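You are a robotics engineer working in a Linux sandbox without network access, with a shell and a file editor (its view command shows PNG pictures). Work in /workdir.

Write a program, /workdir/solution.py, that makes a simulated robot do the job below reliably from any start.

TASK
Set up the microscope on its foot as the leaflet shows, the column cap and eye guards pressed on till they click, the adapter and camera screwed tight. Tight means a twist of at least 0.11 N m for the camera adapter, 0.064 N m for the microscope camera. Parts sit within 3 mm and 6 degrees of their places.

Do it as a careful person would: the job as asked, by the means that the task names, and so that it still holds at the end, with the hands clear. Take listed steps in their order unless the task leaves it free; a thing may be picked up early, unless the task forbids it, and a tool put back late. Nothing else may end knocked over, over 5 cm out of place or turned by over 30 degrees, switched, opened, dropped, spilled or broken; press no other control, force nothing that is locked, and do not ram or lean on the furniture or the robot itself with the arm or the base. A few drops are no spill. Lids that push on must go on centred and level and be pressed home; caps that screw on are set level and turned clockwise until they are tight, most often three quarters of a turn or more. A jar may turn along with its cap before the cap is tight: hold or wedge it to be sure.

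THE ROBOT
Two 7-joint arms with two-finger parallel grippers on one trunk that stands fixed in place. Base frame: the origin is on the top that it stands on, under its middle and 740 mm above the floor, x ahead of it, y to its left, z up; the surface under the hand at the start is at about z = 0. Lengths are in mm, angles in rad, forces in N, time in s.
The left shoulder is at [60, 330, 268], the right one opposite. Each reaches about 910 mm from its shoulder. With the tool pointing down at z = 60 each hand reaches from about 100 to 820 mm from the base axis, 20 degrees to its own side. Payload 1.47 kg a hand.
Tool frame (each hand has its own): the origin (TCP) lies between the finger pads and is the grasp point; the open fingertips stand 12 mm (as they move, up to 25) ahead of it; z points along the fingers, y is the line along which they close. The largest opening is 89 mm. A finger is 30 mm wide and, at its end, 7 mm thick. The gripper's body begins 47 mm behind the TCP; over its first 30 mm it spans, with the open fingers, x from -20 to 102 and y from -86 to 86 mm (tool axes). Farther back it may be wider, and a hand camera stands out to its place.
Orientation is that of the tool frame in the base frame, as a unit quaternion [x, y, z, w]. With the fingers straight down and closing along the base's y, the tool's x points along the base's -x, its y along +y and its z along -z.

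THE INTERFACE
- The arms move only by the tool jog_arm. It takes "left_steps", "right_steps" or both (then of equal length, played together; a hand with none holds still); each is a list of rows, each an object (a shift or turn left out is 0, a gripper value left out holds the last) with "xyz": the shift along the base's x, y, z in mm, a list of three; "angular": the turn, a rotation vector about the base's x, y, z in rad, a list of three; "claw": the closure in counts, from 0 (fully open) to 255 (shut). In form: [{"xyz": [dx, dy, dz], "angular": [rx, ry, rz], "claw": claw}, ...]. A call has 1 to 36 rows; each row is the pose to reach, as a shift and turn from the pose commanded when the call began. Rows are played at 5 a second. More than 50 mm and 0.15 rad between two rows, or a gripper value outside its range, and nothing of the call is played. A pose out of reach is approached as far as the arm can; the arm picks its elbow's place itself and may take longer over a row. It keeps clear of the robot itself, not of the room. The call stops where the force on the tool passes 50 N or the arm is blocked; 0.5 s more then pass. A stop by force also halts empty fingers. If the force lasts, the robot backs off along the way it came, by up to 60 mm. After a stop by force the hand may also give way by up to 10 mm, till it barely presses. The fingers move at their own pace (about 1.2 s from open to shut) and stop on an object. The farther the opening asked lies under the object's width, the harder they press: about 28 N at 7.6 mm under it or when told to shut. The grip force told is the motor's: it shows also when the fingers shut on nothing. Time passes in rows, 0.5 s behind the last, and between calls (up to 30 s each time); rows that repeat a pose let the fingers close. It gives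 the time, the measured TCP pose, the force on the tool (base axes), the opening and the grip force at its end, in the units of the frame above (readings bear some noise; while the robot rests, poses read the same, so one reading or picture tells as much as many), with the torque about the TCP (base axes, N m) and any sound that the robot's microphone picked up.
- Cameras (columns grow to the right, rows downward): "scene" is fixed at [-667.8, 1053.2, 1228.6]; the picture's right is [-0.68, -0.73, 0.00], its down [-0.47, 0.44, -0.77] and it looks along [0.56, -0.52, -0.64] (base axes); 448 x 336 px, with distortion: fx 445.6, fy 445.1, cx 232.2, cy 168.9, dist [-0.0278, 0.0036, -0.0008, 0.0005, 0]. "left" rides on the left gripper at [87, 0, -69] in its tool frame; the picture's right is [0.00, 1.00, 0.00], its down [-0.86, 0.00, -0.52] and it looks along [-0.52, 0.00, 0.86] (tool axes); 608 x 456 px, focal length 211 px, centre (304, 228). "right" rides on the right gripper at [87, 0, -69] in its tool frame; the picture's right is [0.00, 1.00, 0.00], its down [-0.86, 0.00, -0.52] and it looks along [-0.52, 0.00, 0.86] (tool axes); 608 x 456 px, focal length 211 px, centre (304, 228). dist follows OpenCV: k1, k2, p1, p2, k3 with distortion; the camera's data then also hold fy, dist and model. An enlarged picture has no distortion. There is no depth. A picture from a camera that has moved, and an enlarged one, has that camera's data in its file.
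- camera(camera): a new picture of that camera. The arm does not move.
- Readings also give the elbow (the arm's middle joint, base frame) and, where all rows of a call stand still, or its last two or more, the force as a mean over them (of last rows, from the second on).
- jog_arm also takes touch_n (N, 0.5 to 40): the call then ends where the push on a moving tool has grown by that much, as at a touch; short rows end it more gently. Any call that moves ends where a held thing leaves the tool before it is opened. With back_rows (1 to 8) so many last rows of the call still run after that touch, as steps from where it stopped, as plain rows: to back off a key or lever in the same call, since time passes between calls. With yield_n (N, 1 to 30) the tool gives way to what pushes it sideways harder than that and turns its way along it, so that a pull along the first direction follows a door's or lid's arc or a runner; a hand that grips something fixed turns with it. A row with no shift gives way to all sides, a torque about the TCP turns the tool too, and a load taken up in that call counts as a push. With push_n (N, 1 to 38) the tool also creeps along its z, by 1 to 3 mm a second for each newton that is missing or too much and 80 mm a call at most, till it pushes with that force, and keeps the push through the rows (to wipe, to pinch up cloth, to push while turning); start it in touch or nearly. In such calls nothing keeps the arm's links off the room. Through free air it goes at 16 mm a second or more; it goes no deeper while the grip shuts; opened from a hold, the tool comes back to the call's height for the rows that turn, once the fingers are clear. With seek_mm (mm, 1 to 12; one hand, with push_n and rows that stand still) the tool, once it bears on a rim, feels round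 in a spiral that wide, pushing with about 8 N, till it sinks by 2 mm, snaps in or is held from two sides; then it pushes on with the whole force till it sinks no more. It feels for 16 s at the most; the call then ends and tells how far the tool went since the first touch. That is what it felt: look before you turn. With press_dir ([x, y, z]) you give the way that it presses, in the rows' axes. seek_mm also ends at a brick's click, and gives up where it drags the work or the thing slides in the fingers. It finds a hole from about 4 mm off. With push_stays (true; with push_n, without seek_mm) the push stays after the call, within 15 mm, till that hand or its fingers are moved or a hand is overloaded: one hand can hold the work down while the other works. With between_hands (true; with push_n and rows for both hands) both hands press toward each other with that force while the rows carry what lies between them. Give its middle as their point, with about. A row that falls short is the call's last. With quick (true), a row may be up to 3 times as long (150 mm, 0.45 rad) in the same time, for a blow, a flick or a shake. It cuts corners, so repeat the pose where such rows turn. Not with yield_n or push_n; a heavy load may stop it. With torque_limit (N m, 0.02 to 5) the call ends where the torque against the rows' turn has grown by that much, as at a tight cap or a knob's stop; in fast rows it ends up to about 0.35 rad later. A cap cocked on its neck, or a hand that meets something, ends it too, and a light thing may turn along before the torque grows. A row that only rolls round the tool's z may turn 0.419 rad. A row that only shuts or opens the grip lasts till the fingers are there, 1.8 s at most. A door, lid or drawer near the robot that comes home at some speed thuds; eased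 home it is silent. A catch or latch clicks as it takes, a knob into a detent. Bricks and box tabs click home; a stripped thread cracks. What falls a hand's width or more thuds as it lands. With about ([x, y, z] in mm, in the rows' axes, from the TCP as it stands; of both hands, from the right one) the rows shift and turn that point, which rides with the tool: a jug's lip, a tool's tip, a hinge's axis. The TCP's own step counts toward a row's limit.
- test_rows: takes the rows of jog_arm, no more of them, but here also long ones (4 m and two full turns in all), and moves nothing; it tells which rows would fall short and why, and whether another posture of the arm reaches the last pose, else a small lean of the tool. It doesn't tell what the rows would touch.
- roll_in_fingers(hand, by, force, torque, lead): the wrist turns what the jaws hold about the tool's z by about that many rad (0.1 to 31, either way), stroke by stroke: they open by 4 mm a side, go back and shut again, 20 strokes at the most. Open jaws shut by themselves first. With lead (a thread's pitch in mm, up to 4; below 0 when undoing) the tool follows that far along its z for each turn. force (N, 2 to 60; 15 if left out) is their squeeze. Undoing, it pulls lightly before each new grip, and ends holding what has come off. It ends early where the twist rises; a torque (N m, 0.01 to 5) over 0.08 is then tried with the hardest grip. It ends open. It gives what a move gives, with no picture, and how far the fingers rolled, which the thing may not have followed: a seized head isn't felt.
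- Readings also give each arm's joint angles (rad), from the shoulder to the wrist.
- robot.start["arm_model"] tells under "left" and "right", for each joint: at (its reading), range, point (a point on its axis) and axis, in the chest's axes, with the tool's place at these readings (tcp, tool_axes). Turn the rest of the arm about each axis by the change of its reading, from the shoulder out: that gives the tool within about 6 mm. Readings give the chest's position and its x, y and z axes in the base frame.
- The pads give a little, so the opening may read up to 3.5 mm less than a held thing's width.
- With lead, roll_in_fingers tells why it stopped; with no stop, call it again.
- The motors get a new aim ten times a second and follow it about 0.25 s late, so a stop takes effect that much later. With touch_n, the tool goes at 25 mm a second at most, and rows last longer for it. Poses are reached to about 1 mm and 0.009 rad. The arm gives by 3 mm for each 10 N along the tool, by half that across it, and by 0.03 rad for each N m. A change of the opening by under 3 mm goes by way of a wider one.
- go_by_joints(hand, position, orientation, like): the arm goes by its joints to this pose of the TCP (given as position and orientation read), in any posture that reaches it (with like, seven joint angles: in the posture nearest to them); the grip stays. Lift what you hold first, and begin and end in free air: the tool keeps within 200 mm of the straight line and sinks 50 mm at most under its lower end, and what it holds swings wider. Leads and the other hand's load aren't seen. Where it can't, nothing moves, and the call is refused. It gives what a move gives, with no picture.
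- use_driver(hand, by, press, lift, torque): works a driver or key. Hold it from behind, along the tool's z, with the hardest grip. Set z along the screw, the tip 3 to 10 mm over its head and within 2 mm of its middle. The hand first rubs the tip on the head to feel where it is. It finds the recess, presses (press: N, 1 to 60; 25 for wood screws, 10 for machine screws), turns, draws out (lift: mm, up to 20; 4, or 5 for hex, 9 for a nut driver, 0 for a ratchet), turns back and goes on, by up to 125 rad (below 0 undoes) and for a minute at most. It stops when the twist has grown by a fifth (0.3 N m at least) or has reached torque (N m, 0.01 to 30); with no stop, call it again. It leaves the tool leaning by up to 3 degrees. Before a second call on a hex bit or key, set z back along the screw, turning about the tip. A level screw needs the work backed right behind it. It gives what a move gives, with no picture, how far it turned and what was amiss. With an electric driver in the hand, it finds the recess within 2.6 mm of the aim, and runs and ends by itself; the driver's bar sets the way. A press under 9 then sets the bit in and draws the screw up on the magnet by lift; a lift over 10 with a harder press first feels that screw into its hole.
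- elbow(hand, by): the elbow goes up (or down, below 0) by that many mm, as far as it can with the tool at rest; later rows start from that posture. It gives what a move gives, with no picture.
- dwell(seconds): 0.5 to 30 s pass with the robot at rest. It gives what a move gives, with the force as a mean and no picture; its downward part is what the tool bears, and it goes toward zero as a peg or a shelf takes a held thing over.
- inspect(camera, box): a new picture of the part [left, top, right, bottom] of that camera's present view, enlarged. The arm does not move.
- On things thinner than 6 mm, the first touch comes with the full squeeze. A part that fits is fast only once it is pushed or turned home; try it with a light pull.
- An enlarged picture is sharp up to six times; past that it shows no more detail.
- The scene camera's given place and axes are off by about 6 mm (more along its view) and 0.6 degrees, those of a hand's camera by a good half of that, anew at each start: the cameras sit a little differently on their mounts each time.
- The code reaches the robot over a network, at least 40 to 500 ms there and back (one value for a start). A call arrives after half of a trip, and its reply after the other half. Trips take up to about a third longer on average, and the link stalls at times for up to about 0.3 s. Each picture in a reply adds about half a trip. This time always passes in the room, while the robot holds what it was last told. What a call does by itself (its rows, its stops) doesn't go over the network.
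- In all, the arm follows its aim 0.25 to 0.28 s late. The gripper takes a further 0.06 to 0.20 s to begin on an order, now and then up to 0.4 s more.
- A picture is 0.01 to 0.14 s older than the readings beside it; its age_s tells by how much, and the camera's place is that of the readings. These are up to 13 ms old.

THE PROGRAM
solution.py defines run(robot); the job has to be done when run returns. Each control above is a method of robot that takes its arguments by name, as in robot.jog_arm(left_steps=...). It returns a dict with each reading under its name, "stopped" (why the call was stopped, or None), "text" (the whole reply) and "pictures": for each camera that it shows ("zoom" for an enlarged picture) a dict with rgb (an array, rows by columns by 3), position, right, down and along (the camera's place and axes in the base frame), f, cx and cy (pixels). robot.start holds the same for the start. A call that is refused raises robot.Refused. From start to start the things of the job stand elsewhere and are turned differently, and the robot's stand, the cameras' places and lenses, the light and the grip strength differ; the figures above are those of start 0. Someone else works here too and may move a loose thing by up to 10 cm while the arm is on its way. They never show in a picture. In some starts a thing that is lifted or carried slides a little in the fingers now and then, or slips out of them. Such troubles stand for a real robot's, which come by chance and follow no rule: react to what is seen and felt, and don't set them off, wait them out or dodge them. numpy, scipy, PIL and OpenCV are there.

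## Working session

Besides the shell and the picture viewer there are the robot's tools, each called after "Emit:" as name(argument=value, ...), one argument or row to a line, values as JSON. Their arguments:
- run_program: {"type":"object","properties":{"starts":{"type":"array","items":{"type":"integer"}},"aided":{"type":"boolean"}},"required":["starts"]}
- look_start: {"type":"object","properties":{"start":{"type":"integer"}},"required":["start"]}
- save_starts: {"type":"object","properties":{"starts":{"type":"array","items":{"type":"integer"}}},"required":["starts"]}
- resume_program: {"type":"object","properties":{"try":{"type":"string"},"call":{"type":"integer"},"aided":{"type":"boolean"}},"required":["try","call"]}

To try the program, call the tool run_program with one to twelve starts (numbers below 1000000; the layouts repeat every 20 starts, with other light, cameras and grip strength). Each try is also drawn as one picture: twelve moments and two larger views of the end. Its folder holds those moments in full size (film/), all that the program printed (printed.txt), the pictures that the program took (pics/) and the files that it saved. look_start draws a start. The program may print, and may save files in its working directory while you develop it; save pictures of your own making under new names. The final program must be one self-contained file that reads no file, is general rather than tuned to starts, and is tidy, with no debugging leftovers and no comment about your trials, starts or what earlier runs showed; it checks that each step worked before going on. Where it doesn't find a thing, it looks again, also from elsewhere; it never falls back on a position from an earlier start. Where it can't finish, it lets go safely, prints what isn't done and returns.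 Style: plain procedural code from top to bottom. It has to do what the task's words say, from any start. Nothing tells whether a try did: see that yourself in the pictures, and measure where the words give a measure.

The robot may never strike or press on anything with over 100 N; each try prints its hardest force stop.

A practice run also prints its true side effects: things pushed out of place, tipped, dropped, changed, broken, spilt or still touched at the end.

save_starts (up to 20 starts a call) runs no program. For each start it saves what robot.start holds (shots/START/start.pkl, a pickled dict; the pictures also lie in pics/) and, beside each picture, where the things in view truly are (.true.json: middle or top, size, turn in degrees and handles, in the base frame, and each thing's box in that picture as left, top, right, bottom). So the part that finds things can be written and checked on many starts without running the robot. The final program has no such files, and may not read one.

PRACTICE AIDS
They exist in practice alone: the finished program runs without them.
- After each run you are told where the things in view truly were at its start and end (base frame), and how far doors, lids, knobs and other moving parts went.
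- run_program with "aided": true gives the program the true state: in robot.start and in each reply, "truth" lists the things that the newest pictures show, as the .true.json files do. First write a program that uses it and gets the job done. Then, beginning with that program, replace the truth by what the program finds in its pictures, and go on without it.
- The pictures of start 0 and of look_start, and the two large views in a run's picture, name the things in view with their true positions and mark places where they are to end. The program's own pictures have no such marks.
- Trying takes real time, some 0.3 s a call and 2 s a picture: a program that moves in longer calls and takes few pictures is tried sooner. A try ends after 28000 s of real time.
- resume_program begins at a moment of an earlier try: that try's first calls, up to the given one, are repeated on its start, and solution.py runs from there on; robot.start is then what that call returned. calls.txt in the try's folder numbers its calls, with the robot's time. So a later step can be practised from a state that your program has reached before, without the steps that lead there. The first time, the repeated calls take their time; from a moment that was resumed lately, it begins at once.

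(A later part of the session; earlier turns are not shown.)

```bash
cd /workdir && ls src dev runs | head -120 && wc -l src/*.py && cat src/10_geometry.py src/20_parts.py
```

```text
dev:
a.py
base0.py
c1.py
c2.py
c3.py
c4.py
c5.py
c6.py
c7.py
c8.py
cal.py
cal2.py
cal3.py
cal4.py
calib.py
calls.py
cams0.pkl
data.py
e1.py
e2.py
e3.py
e3b.py
e4.py
e5.py
e6.py
ed.py
final.sh
geo.py
grid.py
h1.py
h2.py
hook.py
inv
inv.py
inv2.py
inv3.py
inv4.py
inv5.py
k1.py
layouts.pkl
lg.py
lint.py
mk.sh
models0.py
oldik.py
ov.py
pics.py
rc.py
rec.py
replay_old.py
rp.py
rp_015_start14.pkl
rp_015_start18.pkl
s1.py
s2.py
s3.py
s4.py
s5.py
s6.py
sheet.py
src_v1
src_v2
src_v3
src_v4
src_v5
src_v5a
st1.py
st2.py
state_18_268.pkl
t_reach.py
t_survey.py
x_bracket.py
x_drop.py
x_guard.py
x_reach.py
x_under.py

runs:
002_start0
003_start0
004_start0
005_start0
006_start0
007_start0
008_start0
009_start0
010_start1
010_start2
010_start5
011_start20
011_start22
011_start23
011_start24
011_start25
011_start28
011_start31
011_start33
011_start35
011_start36
012_start4
013_start0
013_start17
013_start18
013_start7
014_start7
015_start10
015_start13
015_start14
015_start17
015_start18
015_start4
016_start18
017_start18
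018_start40
018_start41
018_start42
018_start43
018_start44
018_start45
   85 src/10_geometry.py
  114 src/20_parts.py
  168 src/25_arms.py
  417 src/30_vision.py
  129 src/50_room.py
  318 src/60_plan.py
  302 src/70_look.py
  409 src/80_job.py
 1942 total
"""Sets up the stereo microscope on its foot, in the leaflet's order.

Every part is described by a few rounded blocks. The hand cameras find the parts by their colours and measure them
by their edges: on the table, between the fingers and in their seats. For each step the easier hand and grip are
chosen; a part that is out of reach is first moved to a free spot, and one that has fallen over is stood up by
passing it from hand to hand. Lengths are in mm, and angles in degrees unless they come from or go to the robot.
"""

import functools
import itertools

import cv2
import numpy as np
from scipy.spatial import ConvexHull
from scipy.spatial.transform import Rotation


# ------------------------------------------------------------------ frames

UP = np.array([0, 0, 1.])


def frame(x=0., y=0., z=0., yaw=0., pitch=0., roll=0.):
    """A pose as a 4 x 4 matrix, from mm and degrees."""
    T = np.eye(4)
    T[:3, :3] = Rotation.from_euler('ZYX', [yaw, pitch, roll], degrees=True).as_matrix()
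    T[:3, 3] = x, y, z
    return T


def nudge(step):
    """A pose from a shift and a rotation vector."""
    T = np.eye(4)
    T[:3, :3] = cv2.Rodrigues(np.array(step[3:6], float))[0]
    T[:3, 3] = step[:3]
    return T


def turning(direction, onto):
    """The least turn that brings one direction onto another."""
    T = np.eye(4)
    T[:3, :3] = Rotation.align_vectors([onto], [direction])[0].as_matrix()
    return T


def turn_of(T):
    return Rotation.from_matrix(T[:3, :3]).as_rotvec()


def inv(T):
    return np.linalg.inv(T)


def step_to(A, B):
    """The shift and rotation vector that lead from one pose to another, in the first one's frame."""
    return np.append(inv(A)[:3] @ B[:, 3], turn_of(inv(A) @ B))


def turned(pose, count):
    """A pose turned about its own z to so many even steps."""
    return pose @ np.array([frame(yaw=yaw) for yaw in np.arange(0, 360, 360 / count)])


def carry(T, points):
    points = np.asarray(points, float)
    return cv2.transform(points.reshape(-1, 1, 3), T[:3]).reshape(points.shape) if points.size else points


def shifted(T, by):
    U = T.copy()
    U[..., :3, 3] += by
    return U


def norm(v):
    return np.sqrt(np.einsum('...i,...i', v, v))


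def unit(v):
    return v / (norm(v)[..., None] + 1e-12)


def apart(A, B):
    """Distance in mm and angle in degrees between two poses."""
    return norm(A[:3, 3] - B[:3, 3]), np.degrees(norm(turn_of(inv(A) @ B)))


# ------------------------------------------------------------------ shapes

def outline(w, d, r, z):
    """36 points round a rectangle with rounded corners."""
    angle = (np.arange(4)[:, None] + np.linspace(0, 1, 9)) * np.pi / 2
    r = np.clip(r, 0.05, min(w, d) / 2 - 1e-3)
    x = np.array([[1], [-1], [-1], [1]]) * (w / 2 - r) + r * np.cos(angle)
    y = np.array([[1], [1], [-1], [-1]]) * (d / 2 - r) + r * np.sin(angle)
    return np.stack([x.ravel(), y.ravel(), np.full(36, float(z))], 1)


def block(shade, w, d, r, z0, z1, top=0., bottom=0., hole=None, at=np.eye(4)):
    """A rounded prism with bevels at its top and bottom, and points along its facets' edges.

    hole is (width, depth, corner radius, lead-in), open at the top.
    """
    rings = [(w - 2 * bottom, d - 2 * bottom, r - bottom, z0)] if bottom else []
    rings += [(w, d, r, z0 + bottom), (w, d, r, z1 - top)]
    if top:
        rings.append((w - 2 * top, d - 2 * top, r - top, z1))
    hull = np.concatenate([outline(*ring)[::2] for ring in rings])
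    if hole:
        hw, hd, hr, lead = hole
        rings += [(hw + 2 * lead, hd + 2 * lead, hr + lead, z1), (hw, hd, hr, z1 - lead), (hw, hd, hr, z0)]
    vertices = np.array([outline(*ring) for ring in rings])
    along, up = np.roll(vertices, -1, 1) - vertices, vertices[1:] - vertices[:-1]
    sides = unit(np.cross(along[:-1] + along[1:], up))
    flat = np.broadcast_to([0., 0., 1.], (1, 36, 3))
    facets = np.concatenate([-flat, sides, flat])
    start, step, one, other = (np.concatenate(pair).reshape(-1, 3) for pair in (
        (vertices, vertices[:-1]), (along, up), (facets[:-1], sides), (facets[1:], np.roll(sides, 1, 1))))
    counts = (norm(step) / 2 + np.arange(len(step)) * 0.618 % 1).astype(int) * (norm(step) > 0.1)
    k = np.repeat(np.arange(len(step)), counts)
    share = (np.concatenate([np.arange(count) for count in counts]) + 0.5) / counts[k]
    points, turn = start[k] + share[:, None] * step[k], at[:3, :3].T
    ring = np.concatenate([np.arange(len(rings)), np.arange(1, len(rings))]).repeat(36)[k]
    return {'shade': shade, 'into': inv(at), 'size': (w, d, r, z0, z1), 'bevel': max(top, bottom), 'hole': hole,
            'hull': carry(at, hull), 'points': carry(at, points), 'tangents': unit(step[k]) @ turn,
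            'facets': (one[k] @ turn, other[k] @ turn), 'in hole': (ring == len(rings) - 1) & bool(hole)}


def disc(shade, d, z0, z1, top=0., bottom=0., bore=None, at=np.eye(4)):
    """A round block; bore is (diameter, lead-in)."""
    return block(shade, d, d, d / 2, z0, z1, top, bottom, bore and (bore[0], bore[0], bore[0] / 2, bore[1]), at)


def rod(shade, d, start, end, top=0.):
    """A round block from one point to another."""
    along = np.subtract(end, start)
    return disc(shade, d, 0, norm(along), top, at=frame(*start) @ turning(UP, along))


def corner_distance(a, b):
    """Signed distance to a square corner, from those to its two faces."""
    return np.sqrt(np.maximum(a, 0) ** 2 + np.maximum(b, 0) ** 2) + np.minimum(np.maximum(a, b), 0)


def distance_to(shape, points):
    """Signed distance from points to a shape's blocks, their holes filled."""
    nearest = np.inf
    for solid in shape:
        w, d, r, z0, z1 = solid['size']
        local = carry(solid['into'], points)
        x, y, end = (np.abs(local[..., k] - centre) - half
                     for k, centre, half in ((0, 0, w / 2 - r), (1, 0, d / 2 - r), (2, (z0 + z1) / 2, (z1 - z0) / 2)))
        nearest = np.minimum(nearest, corner_distance(corner_distance(x, y) - r, end))
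    return nearest


# The parts, each upright with its origin under the feature that it is fitted by.
BOTH = (1, -1)
TUBES = [frame(side * 31, -41, 60.4, roll=35) for side in BOTH]
SHAPES = {
    'foot': [block('white', 164, 220, 20, 0, 18, 2),
             block('white', 53, 43, 6, 18, 78, hole=(36.6, 26.6, 0.3, 2), at=frame(y=80)),
             block('black', 90, 64, 3, 18, 20, hole=(81, 55, 0.3, 0.5), at=frame(y=-15))]
    + [block('metal', 8, 14, 1, 18, 31.3, 1, at=frame(side * 64, -15)) for side in BOTH],
    'clamp': [block('yellow', 80, 54, 3, 0, 12.5, 1, 1)]
    + [block('black', 10, 42.5, 1, 12.5, 15, at=frame(side * 31.4)) for side in BOTH]
    + [block('black', 10, 6, 1, 12.5, 15, at=frame(i * 23.2, j * 18.4)) for i in BOTH for j in BOTH],
    'board': [block('green', 52, 30, 1.5, 0, 1.6), block('metal', 19, 24, 0.3, 1.6, 3, at=frame(-13.5)),
              block('black', 12, 12, 0.2, 1.6, 2.6, at=frame(9))],
    'lamp': [block('black', 25.4, 31.4, 5, 0, 23, 1.5), rod('metal', 6.2, (0, 0, 23), (-3.9, 0, 43)),
             rod('metal', 6.2, (-3.9, 0, 43), (-0.9, 0, 57.2)), rod('metal', 6.2, (-0.9, 0, 57.2), (8.3, 0, 62.7)),
             rod('black', 15, (8.3, 0, 62.7), (22.5, 0, 51.6))],
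    'column': [block('steel', 36, 26, 2, 0, 184, 1.5, 1.5), disc('metal', 14, 184, 194, 1.5),
               block('black', 5, 26.4, 0.2, 20, 170)],
    'sleeve': [block('blue', 46.8, 36.8, 4.3, 0, 36, hole=(36.8, 26.8, 0.3, 1.6))],
    'bracket': [block('white', 50.8, 40.4, 5, 0, 64, hole=(36.8, 26.6, 0.3, 0.1)),
                block('white', 44.3, 44.6, 3, 0, 44, 2, at=frame(y=-44)),
                disc('white', 65.8, 0, 14.2, bore=(48, 2), at=frame(y=-95))]
    + [rod('black', 34.5, (side * 22, -42, 24), (side * 37.7, -42, 24), 2) for side in BOTH],
    'cap': [disc('black', 30, 0, 14, 2.7), disc('black', 14.4, -0.05, 0)],
    'zoom': [block('white', 54, 56, 7, 26.7, 83, 1.5, 1), disc('black', 46.6, 0, 26.7),
             block('metal', 32, 24, 2, 83, 96, 1.8)]
    + [rod('black', 24, (side * 27, 0, 42.4), (side * 37, 0, 42.4), 1.5) for side in BOTH],
    'head': [block('black', 53.8, 55.6, 3, 0, 15.3), block('white', 54, 72, 7, 15.3, 47.8, 3.9, 2, at=frame(y=8.3)),
             disc('metal', 22, 47.8, 55, 1.5, at=frame(y=22.4)), disc('black', 15.7, 55, 55.2, at=frame(y=22.4))]
    + [disc('black', 31.9, -22.9, 0, bore=(23.6, 1.5), at=tube) for tube in TUBES]
    + [disc('white', 38, -44, -22.9, 2.8, 3, at=tube) for tube in TUBES],
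    'eyepiece': [disc('metal', 23, 0, 20, 0, 0.8), disc('black', 30.2, 20, 44, 0.8, 0.8),
                 disc('black', 26, 44, 49, 1.5), disc('lens', 17.6, 49, 49.2)],
    'guard': [disc('black', 35, 0, 14, bore=(26.6, 2.2))],
    'adapter': [disc('metal', 32, 0, 30, 1.5), disc('black', 23.8, 30, 34.5, 1), disc('metal', 22.4, -0.05, 0)],
    'camera': [disc('black', 34, 0, 8, bore=(24.4, 0.1)), block('blue', 46, 46, 5, 8, 40, 1.5, 1.5)],
}

# How many turns about its axis leave a part looking the same.
SYMMETRY = {'foot': 1, 'clamp': 2, 'board': 1, 'lamp': 1, 'column': 2, 'sleeve': 2, 'bracket': 1, 'cap': 24,
            'zoom': 2, 'head': 1, 'eyepiece': 24, 'guard': 24, 'adapter': 24, 'camera': 4}

REVERSIBLE = ('sleeve', 'guard')      # the same at both ends
```

```bash
cd /workdir && cat src/25_arms.py src/50_room.py
```

```text
# ------------------------------------------------------------------ arms

HANDS = ('left', 'right')
SIDE = {'left': 1, 'right': -1}
readings = {}       # the newest value of each reading


def measured(hand):
    T = np.eye(4)
    T[:3, :3] = Rotation.from_quat(readings[hand + '_orientation']).as_matrix()
    T[:3, 3] = readings[hand + '_position']
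    return T


def holding(hand, thing):
    """True while the fingers are shut on a part, even if it has slid to where it is thinner."""
    return 'held' in thing and readings[hand + '_finger_gap'] > 3 and readings[hand + '_grasp_force'] > 5


def roll_left(hand):
    """How far the tool can still turn about its z, in rad, one way and the other."""
    return readings[hand + " joints allow a turn about the tool's z of"]


def other_hand(hand):
    return HANDS[1 - HANDS.index(hand)]


def shoulder(hand):
    return np.add(readings['arm_model'][hand]['point'][0], readings['chest position'])


def finger_tip(gap):
    """How far the fingertips stand ahead of the TCP."""
    return np.sqrt(54.7 ** 2 - (gap / 2 - 9.4) ** 2) - 30


@functools.cache
def arm_bases():
    """The arms' pedestals and the post between them."""
    pedestals = [disc('white', d, 0, height, at=frame(*shoulder(hand)[:2]))
                 for hand in HANDS for d, height in ((126, 10), (95, 330))]
    return pedestals + [disc('black', 100, 0, 110, at=frame(-10)), block('black', 110, 56, 5, 85, 105, at=frame(22)),
                        rod('black', 60, (0, 0, 100), (-165, 0, 730))]


@functools.cache
def gripper_shape(gap):
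    """The gripper's body and camera, then each finger's pad, back and link, in the tool frame."""
    tip = finger_tip(gap)
    shape = [block('black', 48, 106, 8, -80, -42), block('black', 70, 106, 20, -260, -80),
             block('black', 26, 34, 1, -125, -80, at=frame(-47)), block('black', 38, 34, 1, -125, -62, at=frame(91))]
    for side in BOTH:
        shape += [block('black', 31, 9, 1, tip - 42, tip, at=frame(y=side * (gap / 2 + 4.5))),
                  block('black', 22, 15, 1, tip - 50, tip - 10, at=frame(y=side * (gap / 2 + 9))),
                  block('black', 24, 26, 1, 0, 52, at=frame(0, side * (gap / 2 + 4), tip - 44, roll=-side * 141))]
    return shape


def hanging(x, y, z, yaw):
    """The tool pointing down, with its camera looking toward yaw."""
    return frame(x, y, z, yaw, 180)


def parking(hand):
    return hanging(240, SIDE[hand] * 620, 340, -SIDE[hand] * 90)


def parked(hand):
    return apart(measured(hand), parking(hand))[0] < 20


def posture(hand, T):
    """The joint angles, with the elbow up, for a pose or a stack of poses, and points under the forearm.

    The angles are not a number where a pose is out of reach.
    """
    x, z = T[..., :3, 0], T[..., :3, 2]
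    flange = T[..., :3, 3] - 247 * z - shoulder(hand)
    upper, lower = 293 + 52.5j, 342.5 - 77.5j       # the two links in the arm's plane: length, and offset across it
    forearm = unit(flange * [1, 1, 0])
    for _ in range(6):
        offset = unit(forearm - z * (forearm * z).sum(-1)[..., None])
        wrist = flange - 76 * offset
        outward = unit(wrist * [1, 1, 0])
        target = wrist[..., 2] + 1j * norm(wrist[..., :2])
        cosine = (abs(target) ** 2 - abs(upper) ** 2 - abs(lower) ** 2) / (2 * abs(upper * lower))
        elbow = np.arccos(np.clip(cosine, -1, 1)) + np.angle(upper / lower)
        lean = np.angle(target / (upper + lower * np.exp(1j * elbow)))
        forearm = outward * np.sin(lean + elbow)[..., None] + UP * np.cos(lean + elbow)[..., None]
    hinge, level = np.cross(offset, z), np.cross(UP, outward)

    def angle(a, b, axis):
        return SIDE[hand] * np.arctan2((np.cross(a, b) * axis).sum(-1), (a * b).sum(-1))

    joints = [angle([1, 0, 0], outward, -UP), lean, 0 * lean, elbow, angle(level, hinge, -forearm),
              np.arccos((forearm * z).sum(-1)), angle(offset, x, -z)]
    underside = [shoulder(hand) + wrist - back * forearm + aside * level - [0, 0, 55 - abs(aside) / 2]
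                 for back in range(-30, 240, 30) for aside in (-50, -25, 0, 25, 50)]
    return np.where(abs(cosine)[..., None] < 1, np.stack(joints, -1), np.nan), np.stack(underside, -2)


def strain(hand, T):
    """How awkward a pose is for an arm: near 0 when easy, infinite when out of reach."""
    joints = posture(hand, T)[0]
    slack = np.minimum(joints - [-2.2, -1.9, -3, 0.55, -2.7, 0.1, -2.9], [2.2, 1.95, 3, 3.26, 2.7, 3, 2.9] - joints)
    return np.where((slack > 0).all(-1), (np.maximum(0, 1 - slack / 0.6) ** 2).sum(-1), np.inf)


def line(A, B, pace=40., turn=7.):
    """Poses from A (left out) to B, one a row, at most so many mm and degrees apart."""
    distance, angle = apart(A, B)
    count = int(max(distance / pace, angle / turn)) + 1
    return [A @ nudge(step_to(A, B) * (k + 1) / count) for k in range(count)]


def arc(hand, A, B):
    """Poses from A to B round the shoulder, turning the way that the last joint allows."""
    centre = shoulder(hand)
    (ax, ay, az), (bx, by, bz) = A[:3, 3] - centre, B[:3, 3] - centre
    start, swing = np.arctan2(ay, ax), np.arctan2(by, bx) - np.arctan2(ay, ax)
    roll = np.nan_to_num(posture(hand, B)[0][6] - readings[hand + '_joint angles'][6])
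    yaw = np.degrees(swing + SIDE[hand] * roll)
    rest = turn_of(inv(A) @ frame(yaw=-yaw) @ B)
    ra, rb = np.hypot(ax, ay), np.hypot(bx, by)
    length = norm([swing * max(ra, rb), rb - ra, bz - az])
    count = int(max(length / 40, (abs(yaw) + np.degrees(norm(rest))) / 7)) + 1
    poses = []
    for s in np.linspace(0, 1, count + 1)[1:]:
        T = frame(yaw=yaw * s) @ A @ nudge(np.append([0, 0, 0], rest * s))
        reach, bearing = ra + (rb - ra) * s, start + swing * s
        T[:3, 3] = centre + [reach * np.cos(bearing), reach * np.sin(bearing), az + (bz - az) * s]
        poses.append(T)
    return poses


def rows_for(hand, poses, gap=None):
    """Poses as rows; a turn of more than half a circle stays one."""
    start, turn, rows = measured(hand), np.zeros(3), []
    claw = {} if gap is None else {'claw': int(np.clip(round(255 * (1 - gap / 89)), 0, 255))}
    for T in poses:
        short = turn_of(T @ inv(start))
        turn = min(short, short - 2 * np.pi * unit(short), key=lambda option: norm(option - turn))
        rows.append({'xyz': (T - start)[:3, 3].tolist(), 'angular': turn.tolist(), **claw})
    return {hand + '_steps': rows}


def play(robot, hand, poses, gap=None, **options):
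    """Plays poses as rows, with the fingers gap apart. True if the hand got to the last one without a stop."""
    while poses:
        poses = line(measured(hand), poses[0], 48, 8.4)[:-1] + poses
        chunk, poses = poses[:20], poses[20:]
        readings.update(robot.jog_arm(**rows_for(hand, chunk, gap), **options))
        distance, angle = apart(chunk[-1], measured(hand))
        if readings['stopped'] or distance > 8 or angle > 3:
            return False
    return True


def settle(robot, hand, goal, within=0.8):
    """Corrects a hand's pose till it reads within so many mm of a nearby goal."""
    for _ in range(3):
        distance, angle = apart(measured(hand), goal)
        if distance < within and angle < within:
            break
        play(robot, hand, line(measured(hand), goal))


# ------------------------------------------------------------------ what is where

COUNTS = {'lamp': 2, 'eyepiece': 2, 'guard': 2}
STAND = 12          # the height of the block on which the board comes
GRID = np.stack(np.meshgrid(np.arange(-250, 900, 10.), np.arange(-1000, 1000, 10.), indexing='ij'), -1)
things = []         # each part found, with its kind and pose; a fitted one also has the part that it is on
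built = []          # the foot and the parts fitted so far, in their order
room = {}           # the table's extent, and the heights of whatever else stands on it


def find_table(views):
    """Measures how far the bare table reaches; the wall rises at its far edge."""
    xs, ys = np.arange(-200, 900, 5), np.arange(-1000, 1000, 5)
    bare = coverage(views, ['table'], np.stack(np.meshgrid(xs, ys, [0]), -1)[:, :, 0]) > 0.6
    bare = cv2.morphologyEx(np.uint8(bare), cv2.MORPH_OPEN, np.ones((5, 5)))
    xs, ys = xs[bare.sum(0) > 25], ys[bare.sum(1) > 15]
    room['table'] = np.array([xs.min(), xs.max(), ys.min(), ys.max()])


def centre_of(thing):
    return carry(thing['pose'], middle(thing['kind']))


def skin(shape, every=7):
    """Sparse points along the edges of a shape."""
    return np.concatenate([solid['points'][::every] for solid in shape])


def overlaps(thing, other):
    shape = SHAPES[thing['kind']]
    points = carry(thing['pose'], np.vstack([skin(shape)] + [solid['hull'].mean(0) for solid in shape]))
    return distance_to(SHAPES[other['kind']], carry(inv(other['pose']), points)).min() < -4


def loose(kind=None):
    return [thing for thing in things if 'on' not in thing and kind in (None, thing['kind'])]


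def all_but(*some):
    return [thing for thing in things if all(thing is not one for one in some)]


def forget(thing):
    things[:] = all_but(thing)


def wanted(kind):
    """How many parts of a kind have not been found."""
    return COUNTS.get(kind, 1) - sum(thing['kind'] == kind for thing in things)


def take_stock(views, least, yaws):
    """Adds the missing parts of whose outline the views show so much; where two claim one spot, the better fit wins."""
    claims = []
    for kind in filter(wanted, SHAPES):
        for score, pose in spot(views, kind, frame(z=STAND * (kind == 'board')), room['table'], things):
            if score > 0.55:
                fits = [fit_resting(views, kind, pose @ frame(yaw=yaw), 4) for yaw in yaws]
                pose, support = max(fits, key=lambda fit: fit[1])
                claims.append((score + support, support, {'kind': kind, 'pose': pose}))
    for _, support, thing in sorted(claims, key=lambda claim: -claim[0]):
        if support > least and wanted(thing['kind']) and not any(overlaps(thing, other) for other in things):
            things.append(thing)


def map_clutter(views):
    """Heights of all that is not a known part: space where no view sees the table behind it."""
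    levels = np.arange(10, 300, 14.)
    free, foreign = np.zeros((2, len(levels), *GRID.shape[:2]), np.uint8)
    for view in views:
        table, eye, ahead = colours(view, 'table'), camera_pose(view)[:3, 3], rays(view, 4)
        x, y, _ = np.moveaxis(eye + (ahead - eye) * eye[2] / np.maximum(eye[2] - ahead[..., 2:], 1e-3), 2, 0)
        over_table = cv2.resize(np.float32((x > room['table'][0]) & (y > room['table'][2])), table.shape[::-1])
        strange = (colours(view, 'open') - table) * over_table
        for thing in things:
            for solid in SHAPES[thing['kind']]:
                pixels, depth = project(view, carry(thing['pose'], solid['hull']))
                if depth.min() > 20:
                    cv2.fillConvexPoly(strange, cv2.convexHull(np.int32(pixels)), 0)
        table, strange = cv2.erode(table, np.ones((3, 3))), cv2.erode(strange, np.ones((5, 5)))
        for k, level in enumerate(levels):
            pixels, _ = project(view, np.insert(GRID, 2, level, -1))
            free[k] += sample(table, pixels) > 0.5
            foreign[k] += sample(strange, pixels) > 0.7
    solid = np.logical_and.accumulate(free == 0) & (foreign >= 2)
    room['clutter'] = (solid * (levels + 7)[:, None, None]).max(0)


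def cell_of(points):
    cells = np.clip(np.round((points[..., :2] - GRID[0, 0]) / 10), 0, np.array(GRID.shape[:2]) - 1).astype(int)
    return cells[..., 0], cells[..., 1]


def skyline(obstacles):
    """Heights of the given things and the arms' bases, widened by a margin."""
    heights = np.zeros(GRID.shape[:2], np.float32)
    hulls = [carry(thing['pose'], solid['hull']) for thing in obstacles for solid in SHAPES[thing['kind']]]
    for hull in sorted(hulls + [solid['hull'] for solid in arm_bases()], key=lambda hull: hull[:, 2].max()):
        cv2.fillConvexPoly(heights, cv2.convexHull(np.int32(np.column_stack(cell_of(hull)[::-1]))), hull[:, 2].max())
    return cv2.dilate(heights, np.ones((3, 3)))


@functools.cache
def robot_beside(hand):
    """What a hand has to keep clear of on the robot; the parked left arm's shoulder juts out toward the work."""
    other_arm = disc('white', 200 if hand == 'left' else 310, 190, 560, at=frame(*shoulder(other_hand(hand))[:2]))
    return arm_bases() + [other_arm]


def clearance(shape, pose, way, obstacles):
    """The least distance from a shape to the given things and the wall, while it shifts by way."""
    shifts = np.linspace(0, 1, 4)[:, None, None] * way
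    points = (carry(pose, skin(shape)) + shifts).reshape(-1, 3)
    least = room['table'][1] - points[:, 0].max()
    for thing in obstacles:
        near = points[norm(points - centre_of(thing)) < radius(thing['kind']) + 25]
        if len(near):
            other = SHAPES[thing['kind']]
            least = min(least, distance_to(other, carry(inv(thing['pose']), near)).min(),
                        distance_to(shape, carry(inv(pose), carry(thing['pose'], skin(other)) - shifts)).min())
    return least


def clutter_cost(points):
    """Grows with how deep points lie in the clutter."""
    depth = room['clutter'][cell_of(points)] - points[..., 2]
    return float(np.sqrt(np.clip(depth, 0, 60).mean(-1)).max())
```

```bash
cd /workdir && cat src/60_plan.py
```

```text
# ------------------------------------------------------------------ choosing grips and ways

# Where a part can be gripped: the yaw of the line of closing, the width there, the point between
# the pads, and the lowest level on the part that the fingers may reach down to.
GRIPS = {'clamp': [(90, 54, (0, 0, 8), 4.5), (0, 80, (0, 0, 8), 4.5)],
         'board': [(90, 30, (0, 0, 1.5), -0.7), (0, 52, (0, 0, 1.5), -0.7)],
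         'lamp': [(90, 31.4, (2, 0, 17), 9), (0, 25.4, (0, 0, 15), 9)],
         'column': [(90, 26, (0, 0, 166), 145), (0, 36, (0, 0, 166), 145)],
         'sleeve': [(0, 46.8, (0, 0, 30), 25), (90, 36.8, (0, 0, 30), 25)],
         'bracket': [(90, 40.4, (0, 0, 56), 46.5), (0, 50.8, (0, 0, 56), 40)],
         'cap': [(0, 30, (0, 0, 8), 3)],
         'zoom': [(0, 54, (0, 0, 72), 58), (90, 56, (0, 0, 74), 62)],
         'head': [(0, 54, (0, 19, 34), 20)],
         'eyepiece': [(0, 30, (0, 0, 33), 23)],
         'guard': [(0, 35, (0, 0, 8), 3)],
         'adapter': [(0, 32, (0, 0, 21), 12)],
         'camera': [(0, 46, (0, 0, 27), 16)]}
HOVER = 12          # how far before its seat's mouth a held part is looked at
PAD = np.array([[x, 0, -z] for x in range(-12, 13, 4) for z in range(1, 22, 3)])    # on a pad, from the fingertip
failures = []       # tool poses with which something went wrong, each with its hand or, in a part's frame, that kind


def fits_round(kind, gap, tool, way=0 * UP):
    """True if the open gripper clears the part that it is to hold, also as it draws back by way."""
    gripper, shifts = gripper_shape(round(gap)), np.arange(0, norm(way) + 1, 10)[:, None, None] * unit(way)
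    return (distance_to(SHAPES[kind], carry(tool, skin(gripper[4::3])) + shifts).min() > 1.5
            and distance_to(gripper, carry(inv(tool), skin(SHAPES[kind]) - shifts)).min() > 1.5)


def upright(thing):
    return thing['pose'][2, 2] > 0.8


def pinches(kind, pose, tilts):
    """The ways to pinch one of a part's blocks from above, however it lies, with the tool in the part's frame."""
    floor, grips = carry(pose, corners(kind))[:, 2].min(), []
    for solid in SHAPES[kind]:
        w, d, r, z0, z1 = solid['size']
        place, round_one = pose @ inv(solid['into']), r >= w / 2
        place = place @ frame(yaw=round_one * np.degrees(np.arctan2(place[2, 1], place[2, 0])))
        for k, facing in enumerate(turned(place, 8 if round_one else 4)):
            closing, width = facing[:3, 1], (d, w)[k % 2]
            if abs(closing[2]) > 0.4 or not 12 < width < 82 or z1 - z0 < 1.5:
                continue
            across = unit(np.cross(UP, closing))
            facing[:3, :3] = np.column_stack([across, closing, np.cross(across, closing)])
            levels = np.linspace(z0 + 3, z1 - 3, 3) if z1 - z0 > 10 else [(z0 + z1) / 2]
            for level, tilt, aside, bite in itertools.product(levels, tilts, (0, 11, -11), (3, 12)):
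                centred = shifted(facing, level * place[:3, 2]) @ frame(pitch=tilt) @ frame(aside)
                tips = carry(centred, [[16 * i, (width / 2 + 15) * j, 0] for i in BOTH for j in BOTH])
                bite = min(bite, (tips[:, 2].min() - floor - 0.3) / -centred[2, 2])
                tool = inv(pose) @ centred @ frame(z=bite - finger_tip(width))
                pad = carry(tool, PAD + [0, width / 2, finger_tip(width)])
                flat = np.abs(carry(solid['into'], pad)[:, 2] - (z0 + z1) / 2) < (z1 - z0) / 2 - solid['bevel']
                pad = pad[flat & (distance_to([solid], pad) < 1.2)]
                if len(pad) > 1 and all(fits_round(kind, width + spare, tool, 40 * pose[2, :3]) for spare in (6, 14)):
                    cost = norm(pad.mean(0) - mass_centre(kind) - tool[:3, 1] * width / 2) / 30 + 3 / np.sqrt(len(pad))
                    cost += sum(tried == kind and sum(apart(tool, other)) < 20 for tried, other in failures)
                    grips.append({'tool': tool, 'width': width, 'cost': cost + abs(tilt) / 40 + 6 / width})
    return sorted(grips, key=lambda grip: grip['cost'])


def grips_of(thing, step=None):
    """The ways to hold a part for a step, or else to move it on the table, with the tool in the part's frame."""
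    kind, grips = thing['kind'], []
    if not upright(thing):
        return [] if step else pinches(kind, thing['pose'], (0, 25, -25))
    steepest = (0 if 'click' in step or 'torque' in step else 30) if step else 45
    for rank, (yaw, width, point, lowest) in enumerate(GRIPS[kind]):
        floor = lowest if step or lowest > 30 else min(lowest, 1.5)
        for flip, tilt in itertools.product((90, 270)[:1 + SYMMETRY[kind] % 2], range(-steepest, steepest + 1, 15)):
            centred, options = frame(*point, yaw + flip, 180 + tilt), []
            for aside in (0, 4, -4, 8, -8):
                edges = carry(centred, [[aside + 16 * i, 0, 0] for i in BOTH])
                deepest = min((edges[:, 2].min() - floor) / -centred[2, 2], 20)
                options += [(abs(aside) / 2 - bite, aside, bite) for bite in np.arange(deepest, 0, -3)]
            for _, aside, bite in sorted(options):
                tool = centred @ frame(aside, 0, bite - finger_tip(width))
                if fits_round(kind, width + 6, tool):
                    grips.append({'tool': tool, 'width': width, 'cost': rank * 0.2 + abs(tilt) / (12 if step else 25)})
                    break
    return sorted(grips, key=lambda grip: grip['cost'])


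def best_stance(hand, tools, gap, back, obstacles, limit=np.inf):
    """Of a stack of poses that a hand comes in to from back (a shift): the least cost, and which pose has it."""
    if limit <= 0:
        return limit, None
    shape, heights, best = gripper_shape(round(gap)), skyline(obstacles), (limit, None)
    costs = np.maximum(strain(hand, tools), strain(hand, shifted(tools, back)))
    for failed_hand, failed in failures:
        near = (norm((tools - failed)[:, :3, 3]) < 35) * (failed_hand == hand)
        costs += near * (0.7 + 2.5 * (norm((tools - failed)[:, :3, 0]) < 0.5))
    for k in np.argsort(costs):
        if costs[k] >= best[0]:
            break
        points, forearm = carry(tools[k], skin(shape)), posture(hand, tools[k])[1]
        cost = costs[k] + clutter_cost(np.array([points, points + back / 2])) + clutter_cost(forearm)
        cost += max(0, (heights[cell_of(forearm)] - forearm[:, 2]).max() + 10) / 5
        if cost < best[0] and points[:, 2].min() > 0:
            least = clearance(shape, tools[k], back, obstacles)
            swept = np.vstack([points, points + back, points + 2 * back, forearm])
            from_robot = distance_to(robot_beside(hand), swept).min()
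            cost += 3 * max(0, 1 - least / 8) ** 2 + max(0, 1 - from_robot / 25) ** 2 * 4
            if cost < best[0] and least > 0.2:
                best = cost, k
    return best


def way_out(thing):
    """The shift from a grip to where the fingers stand clear of the part."""
    return thing.get('way', UP * (45 if centre_of(thing)[2] > 80 else 75))


def plan_taking(thing, grip, hand, limit, obstacles):
    """The easiest way for a hand to take a part with a grip; where room is short, the fingers open less."""
    starts, best = turned(thing['pose'], SYMMETRY[thing['kind']] if upright(thing) else 1), {'cost': limit}
    for spare, extra in ((14, 0), (7, 1.5)):
        gap = min(89, grip['width'] + spare)
        base = grip['cost'] + extra + norm(centre_of(thing) - shoulder(hand)) / 5000 + 0.15 * parked(hand)
        cost, k = best_stance(hand, starts @ grip['tool'], gap, way_out(thing), obstacles, best['cost'] - base)
        if k is not None:
            best = dict(grip, cost=base + cost, thing=thing, hand=hand, start=starts[k], gap=gap)
    return best


def plan_carry(thing, grips, ends, way_in, limit):
    """The easiest hand and grip to take a part and bring it to one of a stack of poses, from way_in away."""
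    others, best = all_but(thing), {'cost': limit}
    for grip, hand in itertools.product(grips, HANDS):
        plan = plan_taking(thing, grip, hand, best['cost'], others)
        if 'hand' in plan:
            cost, k = best_stance(hand, ends @ grip['tool'], plan['gap'], way_in, others, best['cost'] - plan['cost'])
            if k is not None:
                best = dict(plan, cost=plan['cost'] + cost, end=ends[k], way_in=way_in)
    return best


def seat_of(step):
    return built[step['on']]['pose'] @ step['seat']


def plan_fitting(thing, step, limit):
    """The easiest way to bring a part straight to its seat."""
    short, kind = step.get('short', 0), thing['kind']
    goal = seat_of(step) @ frame(z=short)
    way_in = goal[:3, 2] * (step['depth'] + HOVER - short)
    plan = plan_carry(thing, grips_of(thing, step), turned(goal, SYMMETRY[kind]), way_in, limit)
    if 'hand' in plan:
        turn = inv(goal) @ plan['end']
        plan.update(start=plan['start'] @ inv(turn), tool=turn @ plan['tool'], end=goal)
    return plan


def free_spots(thing):
    """A few places on the table with room round them, where both hands reach well."""
    x0, x1, y0, y1 = room['table']
    taken = (skyline(things) > 0) | (room['clutter'] > 0) | ((GRID < [x0, y0]) | (GRID > [x1, y1])).any(-1)
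    space = 10 * cv2.distanceTransform(np.uint8(~taken), cv2.DIST_L2, 5) - radius(thing['kind'])
    costs = np.maximum(0, 90 - space) / 25 + np.maximum(0, 170 - norm(GRID - centre_of(built[0])[:2])) / 50
    costs += sum(np.maximum(0, np.abs(norm(GRID - shoulder(hand)[:2]) - 460) - 170) / 100 for hand in HANDS)
    costs += norm(GRID - centre_of(thing)[:2]) / 2000 + np.where(space < 15, np.inf, 0)
    spots = []
    while len(spots) < 4 and costs.min() < np.inf:
        spots.append(GRID.reshape(-1, 2)[costs.argmin()])
        costs[norm(GRID - spots[-1]) < 130] = np.inf
    return spots


def resting_at(thing, place):
    """Poses in which a part rests with its middle over a place on the table, the same way up as now."""
    kind = thing['kind']
    ways = np.vstack([turned(rest, SYMMETRY[kind]) for rest in rests(kind)[:1 if upright(thing) else None]])
    rest = ways[np.argmax(ways[:, 2, :3] @ thing['pose'][2, :3])]
    return turned(frame(*place), 24) @ shifted(rest, -carry(rest, middle(kind)) * [1, 1, 0])


def plan_relay(thing, step, limit):
    """The easiest way to move a part to a free spot, from where it can be fitted if a step is given."""
    grips, best = grips_of(thing), {'cost': limit}
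    for place in free_spots(thing):
        plan = plan_carry(thing, grips, resting_at(thing, place), 40 * UP, best['cost'] - 1.5)
        if 'hand' in plan:
            start, thing['pose'], way = thing['pose'], plan['end'], thing.pop('way', None)
            later = 0 if not step else plan_fitting(thing, step, best['cost'])['cost'] if upright(thing) else 6
            thing.update({'pose': start} if way is None else {'pose': start, 'way': way})
            if 1.5 + plan['cost'] + later < best['cost']:
                best = dict(plan, cost=1.5 + plan['cost'] + later, relay=True)
    return best


def offering(hand, tool):
    """Poses from hanging down, off to the hand's own side, to just before a slanting pose; the last joint rests."""
    near = tool @ frame(z=-50)
    aside = shifted(near, [0, SIDE[hand] * 130, 0])
    tilt = turn_of(turning(UP, -tool[2, :3]))
    poses = np.array([aside @ nudge(np.append([0, 0, 0], tilt * share)) for share in np.linspace(1, 0, 34)])
    rolls = np.nan_to_num(posture(hand, poses)[0][:, 6])
    yaws = SIDE[hand] * np.degrees(rolls - rolls[-1])
    return [T @ frame(yaw=yaw) for T, yaw in zip(poses, yaws)] + line(aside, near)


def meeting(plan, second, limit):
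    """Where, and turned how, a part can best be offered to the other hand's grip: the cost and the part's pose."""
    giver, kind, best = plan['hand'], plan['thing']['kind'], (limit, None)
    between = turning((second['tool'] - plan['tool'])[:3, 2], [0, SIDE[giver], 0])
    for height, x, spin in itertools.product((250, 330, 410), (430, 350, 510), range(0, 360, 30)):
        pose = frame(x, 0, height, pitch=spin) @ between @ frame(*-middle(kind))
        cost = height / 300 + abs(x - 430) / 200
        for hand, grip in ((giver, plan), (other_hand(giver), second)):
            tool = pose @ grip['tool']
            cost += 99 if tool[2, 2] > 0.1 else abs(tool[0, 2])
            if cost < best[0]:
                cost += best_stance(hand, shifted(tool, -60 * UP)[None], 89, SIDE[hand] * np.array([0, 180, 0]),
                                    all_but(plan['thing']), best[0] - cost)[0]
                cost += strain(hand, np.array(offering(hand, tool))).max() + 1e-6
        best = min(best, (cost, pose), key=lambda option: option[0])
    return best


def keep_apart(grip, others):
    """Those other grips on a part that a second hand can come to, open and shut in without meeting the first."""
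    def room_for(one, two, back, spare):
        points = skin(gripper_shape(round(two['width'] + spare)), 3) - back * UP
        return distance_to(gripper_shape(round(one['width'])), carry(inv(one['tool']) @ two['tool'], points)).min()

    tips = [carry(inv(grip['tool']) @ other['tool'], gripper_shape(round(other['width']))[k]['points'][::5])
            for other in others for k in (4, 7)]
    free = distance_to(gripper_shape(round(grip['width'])), np.array(tips)).reshape(len(others), -1).min(1) > 2
    for other in itertools.compress(others, free):
        if all(room_for(*pair, back, spare) > least for back, spare, least in ((0, 0, 2), (0, 14, 2), (25, 14, 4))
               for pair in ((grip, other), (other, grip))):
            yield other


def plan_righting(thing, limit):
    """The easiest way to take a part that has fallen over and pass it to the other hand, which can stand it up."""
    kind, best = thing['kind'], {'cost': limit}
    seconds = pinches(kind, frame(yaw=-(SYMMETRY[kind] > 4) * np.degrees(np.arctan2(*thing['pose'][2, 1::-1]))), [0])
    for grip in grips_of(thing):
        if grip['cost'] + seconds[0]['cost'] + 1 > best['cost']:
            break
        left_over = best['cost'] - seconds[0]['cost'] - 1
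        plans = [plan_taking(thing, grip, hand, left_over, all_but(thing)) for hand in HANDS]
        plans = [plan for plan in plans if 'hand' in plan]
        for second in itertools.islice(keep_apart(grip, seconds), 3 * bool(plans)):
            for plan in plans:
                cost, pose = meeting(plan, second, best['cost'] - plan['cost'] - second['cost'])
                if pose is not None:
                    best = dict(plan, cost=plan['cost'] + second['cost'] + cost - 0.2, end=pose, second=second)
    return best


def plan_clearing(thing, limit):
    """The easiest way to move aside a loose part that keeps the hand from this one."""
    best, grips = {'cost': limit}, grips_of(thing)
    for other in loose():
        if other is not thing and norm(centre_of(other) - centre_of(thing)) < 200:
            taking = best['cost']
            for grip, hand in itertools.product(grips, HANDS):
                taking = plan_taking(thing, grip, hand, taking, all_but(thing, other))['cost']
            plan = plan_relay(other, None, best['cost'] - 2 * taking - 4)
            if 'hand' in plan:
                best = dict(plan, cost=plan['cost'] + 2 * taking + 4)
    return best


def plan_step(step):
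    """The easiest next carry toward a step: to the seat, to the other hand, to a free spot, or of a part in the way."""
    best = {'cost': 18}
    for thing in loose(step['kind']):
        plan = plan_fitting(thing, step, best['cost']) if upright(thing) else plan_righting(thing, best['cost'])
        best = min(best, plan, key=lambda plan: plan['cost'])
    for thing in loose(step['kind']):
        if best['cost'] > (2 if upright(thing) else 9):
            best = min(best, plan_relay(thing, step, best['cost']), key=lambda plan: plan['cost'])
        if best['cost'] > (7 if upright(thing) else 12):
            best = min(best, plan_clearing(thing, best['cost']), key=lambda plan: plan['cost'])
    return best


def raised(hand, T, height):
    """A pose lifted to a height, and drawn toward the shoulder as far as the arm needs."""
    T = shifted(T, [0, 0, max(0, height - T[2, 3])])
    inward = unit((shoulder(hand) - T[:3, 3]) * [1, 1, 0])
    for _ in range(8):
        if posture(hand, T)[0][3] > 0.75:
            break
        T = shifted(T, 20 * inward)
    return T


def route(hand, goal, load=None):
    """Poses that take a hand up, over all in the way and down to the goal; load is the part that it holds."""
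    start = measured(hand)
    points = skin(gripper_shape(round(readings[hand + '_finger_gap'])))
    if load:
        points = np.vstack([points, carry(load['held'], skin(SHAPES[load['kind']]))])
    heights = skyline(all_but(load))
    lowest = max(start[2, 3], goal[2, 3])
    best = np.inf, None
    levels = np.arange(lowest, max(lowest + 1, 480), 35)
    for height, (pull_a, pull_b) in itertools.product(levels, ((0, 0), (1, 0), (0, 1))):
        cost = (height - lowest) / 300 + 0.3 * (pull_a + pull_b)
        if cost >= best[0]:
            continue
        up, over = raised(hand, start, height), raised(hand, goal, height)
        a, b = (shifted(T, [-pull * max(0, T[0, 3] - 350) / 2, 0, 0]) for T, pull in ((up, pull_a), (over, pull_b)))
        across = line(up, a) + arc(hand, a, b) + line(b, over)
        swept = np.hstack([[carry(T, points) for T in across], posture(hand, np.array(across))[1]])
        overlap = heights[cell_of(swept)] + 20 - swept[..., 2]
        cost += max(0, overlap.max()) / 4 + max(0, swept[..., 0].max() - room['table'][1]) / 4
        cost += 2 * clutter_cost(swept - [0, 0, 20]) + 0.5 * np.mean([clutter_cost(one - [0, 0, 20]) for one in swept])
        if cost < best[0]:
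            best = cost, line(start, up) + across + line(over, goal)
    return best[1]
```

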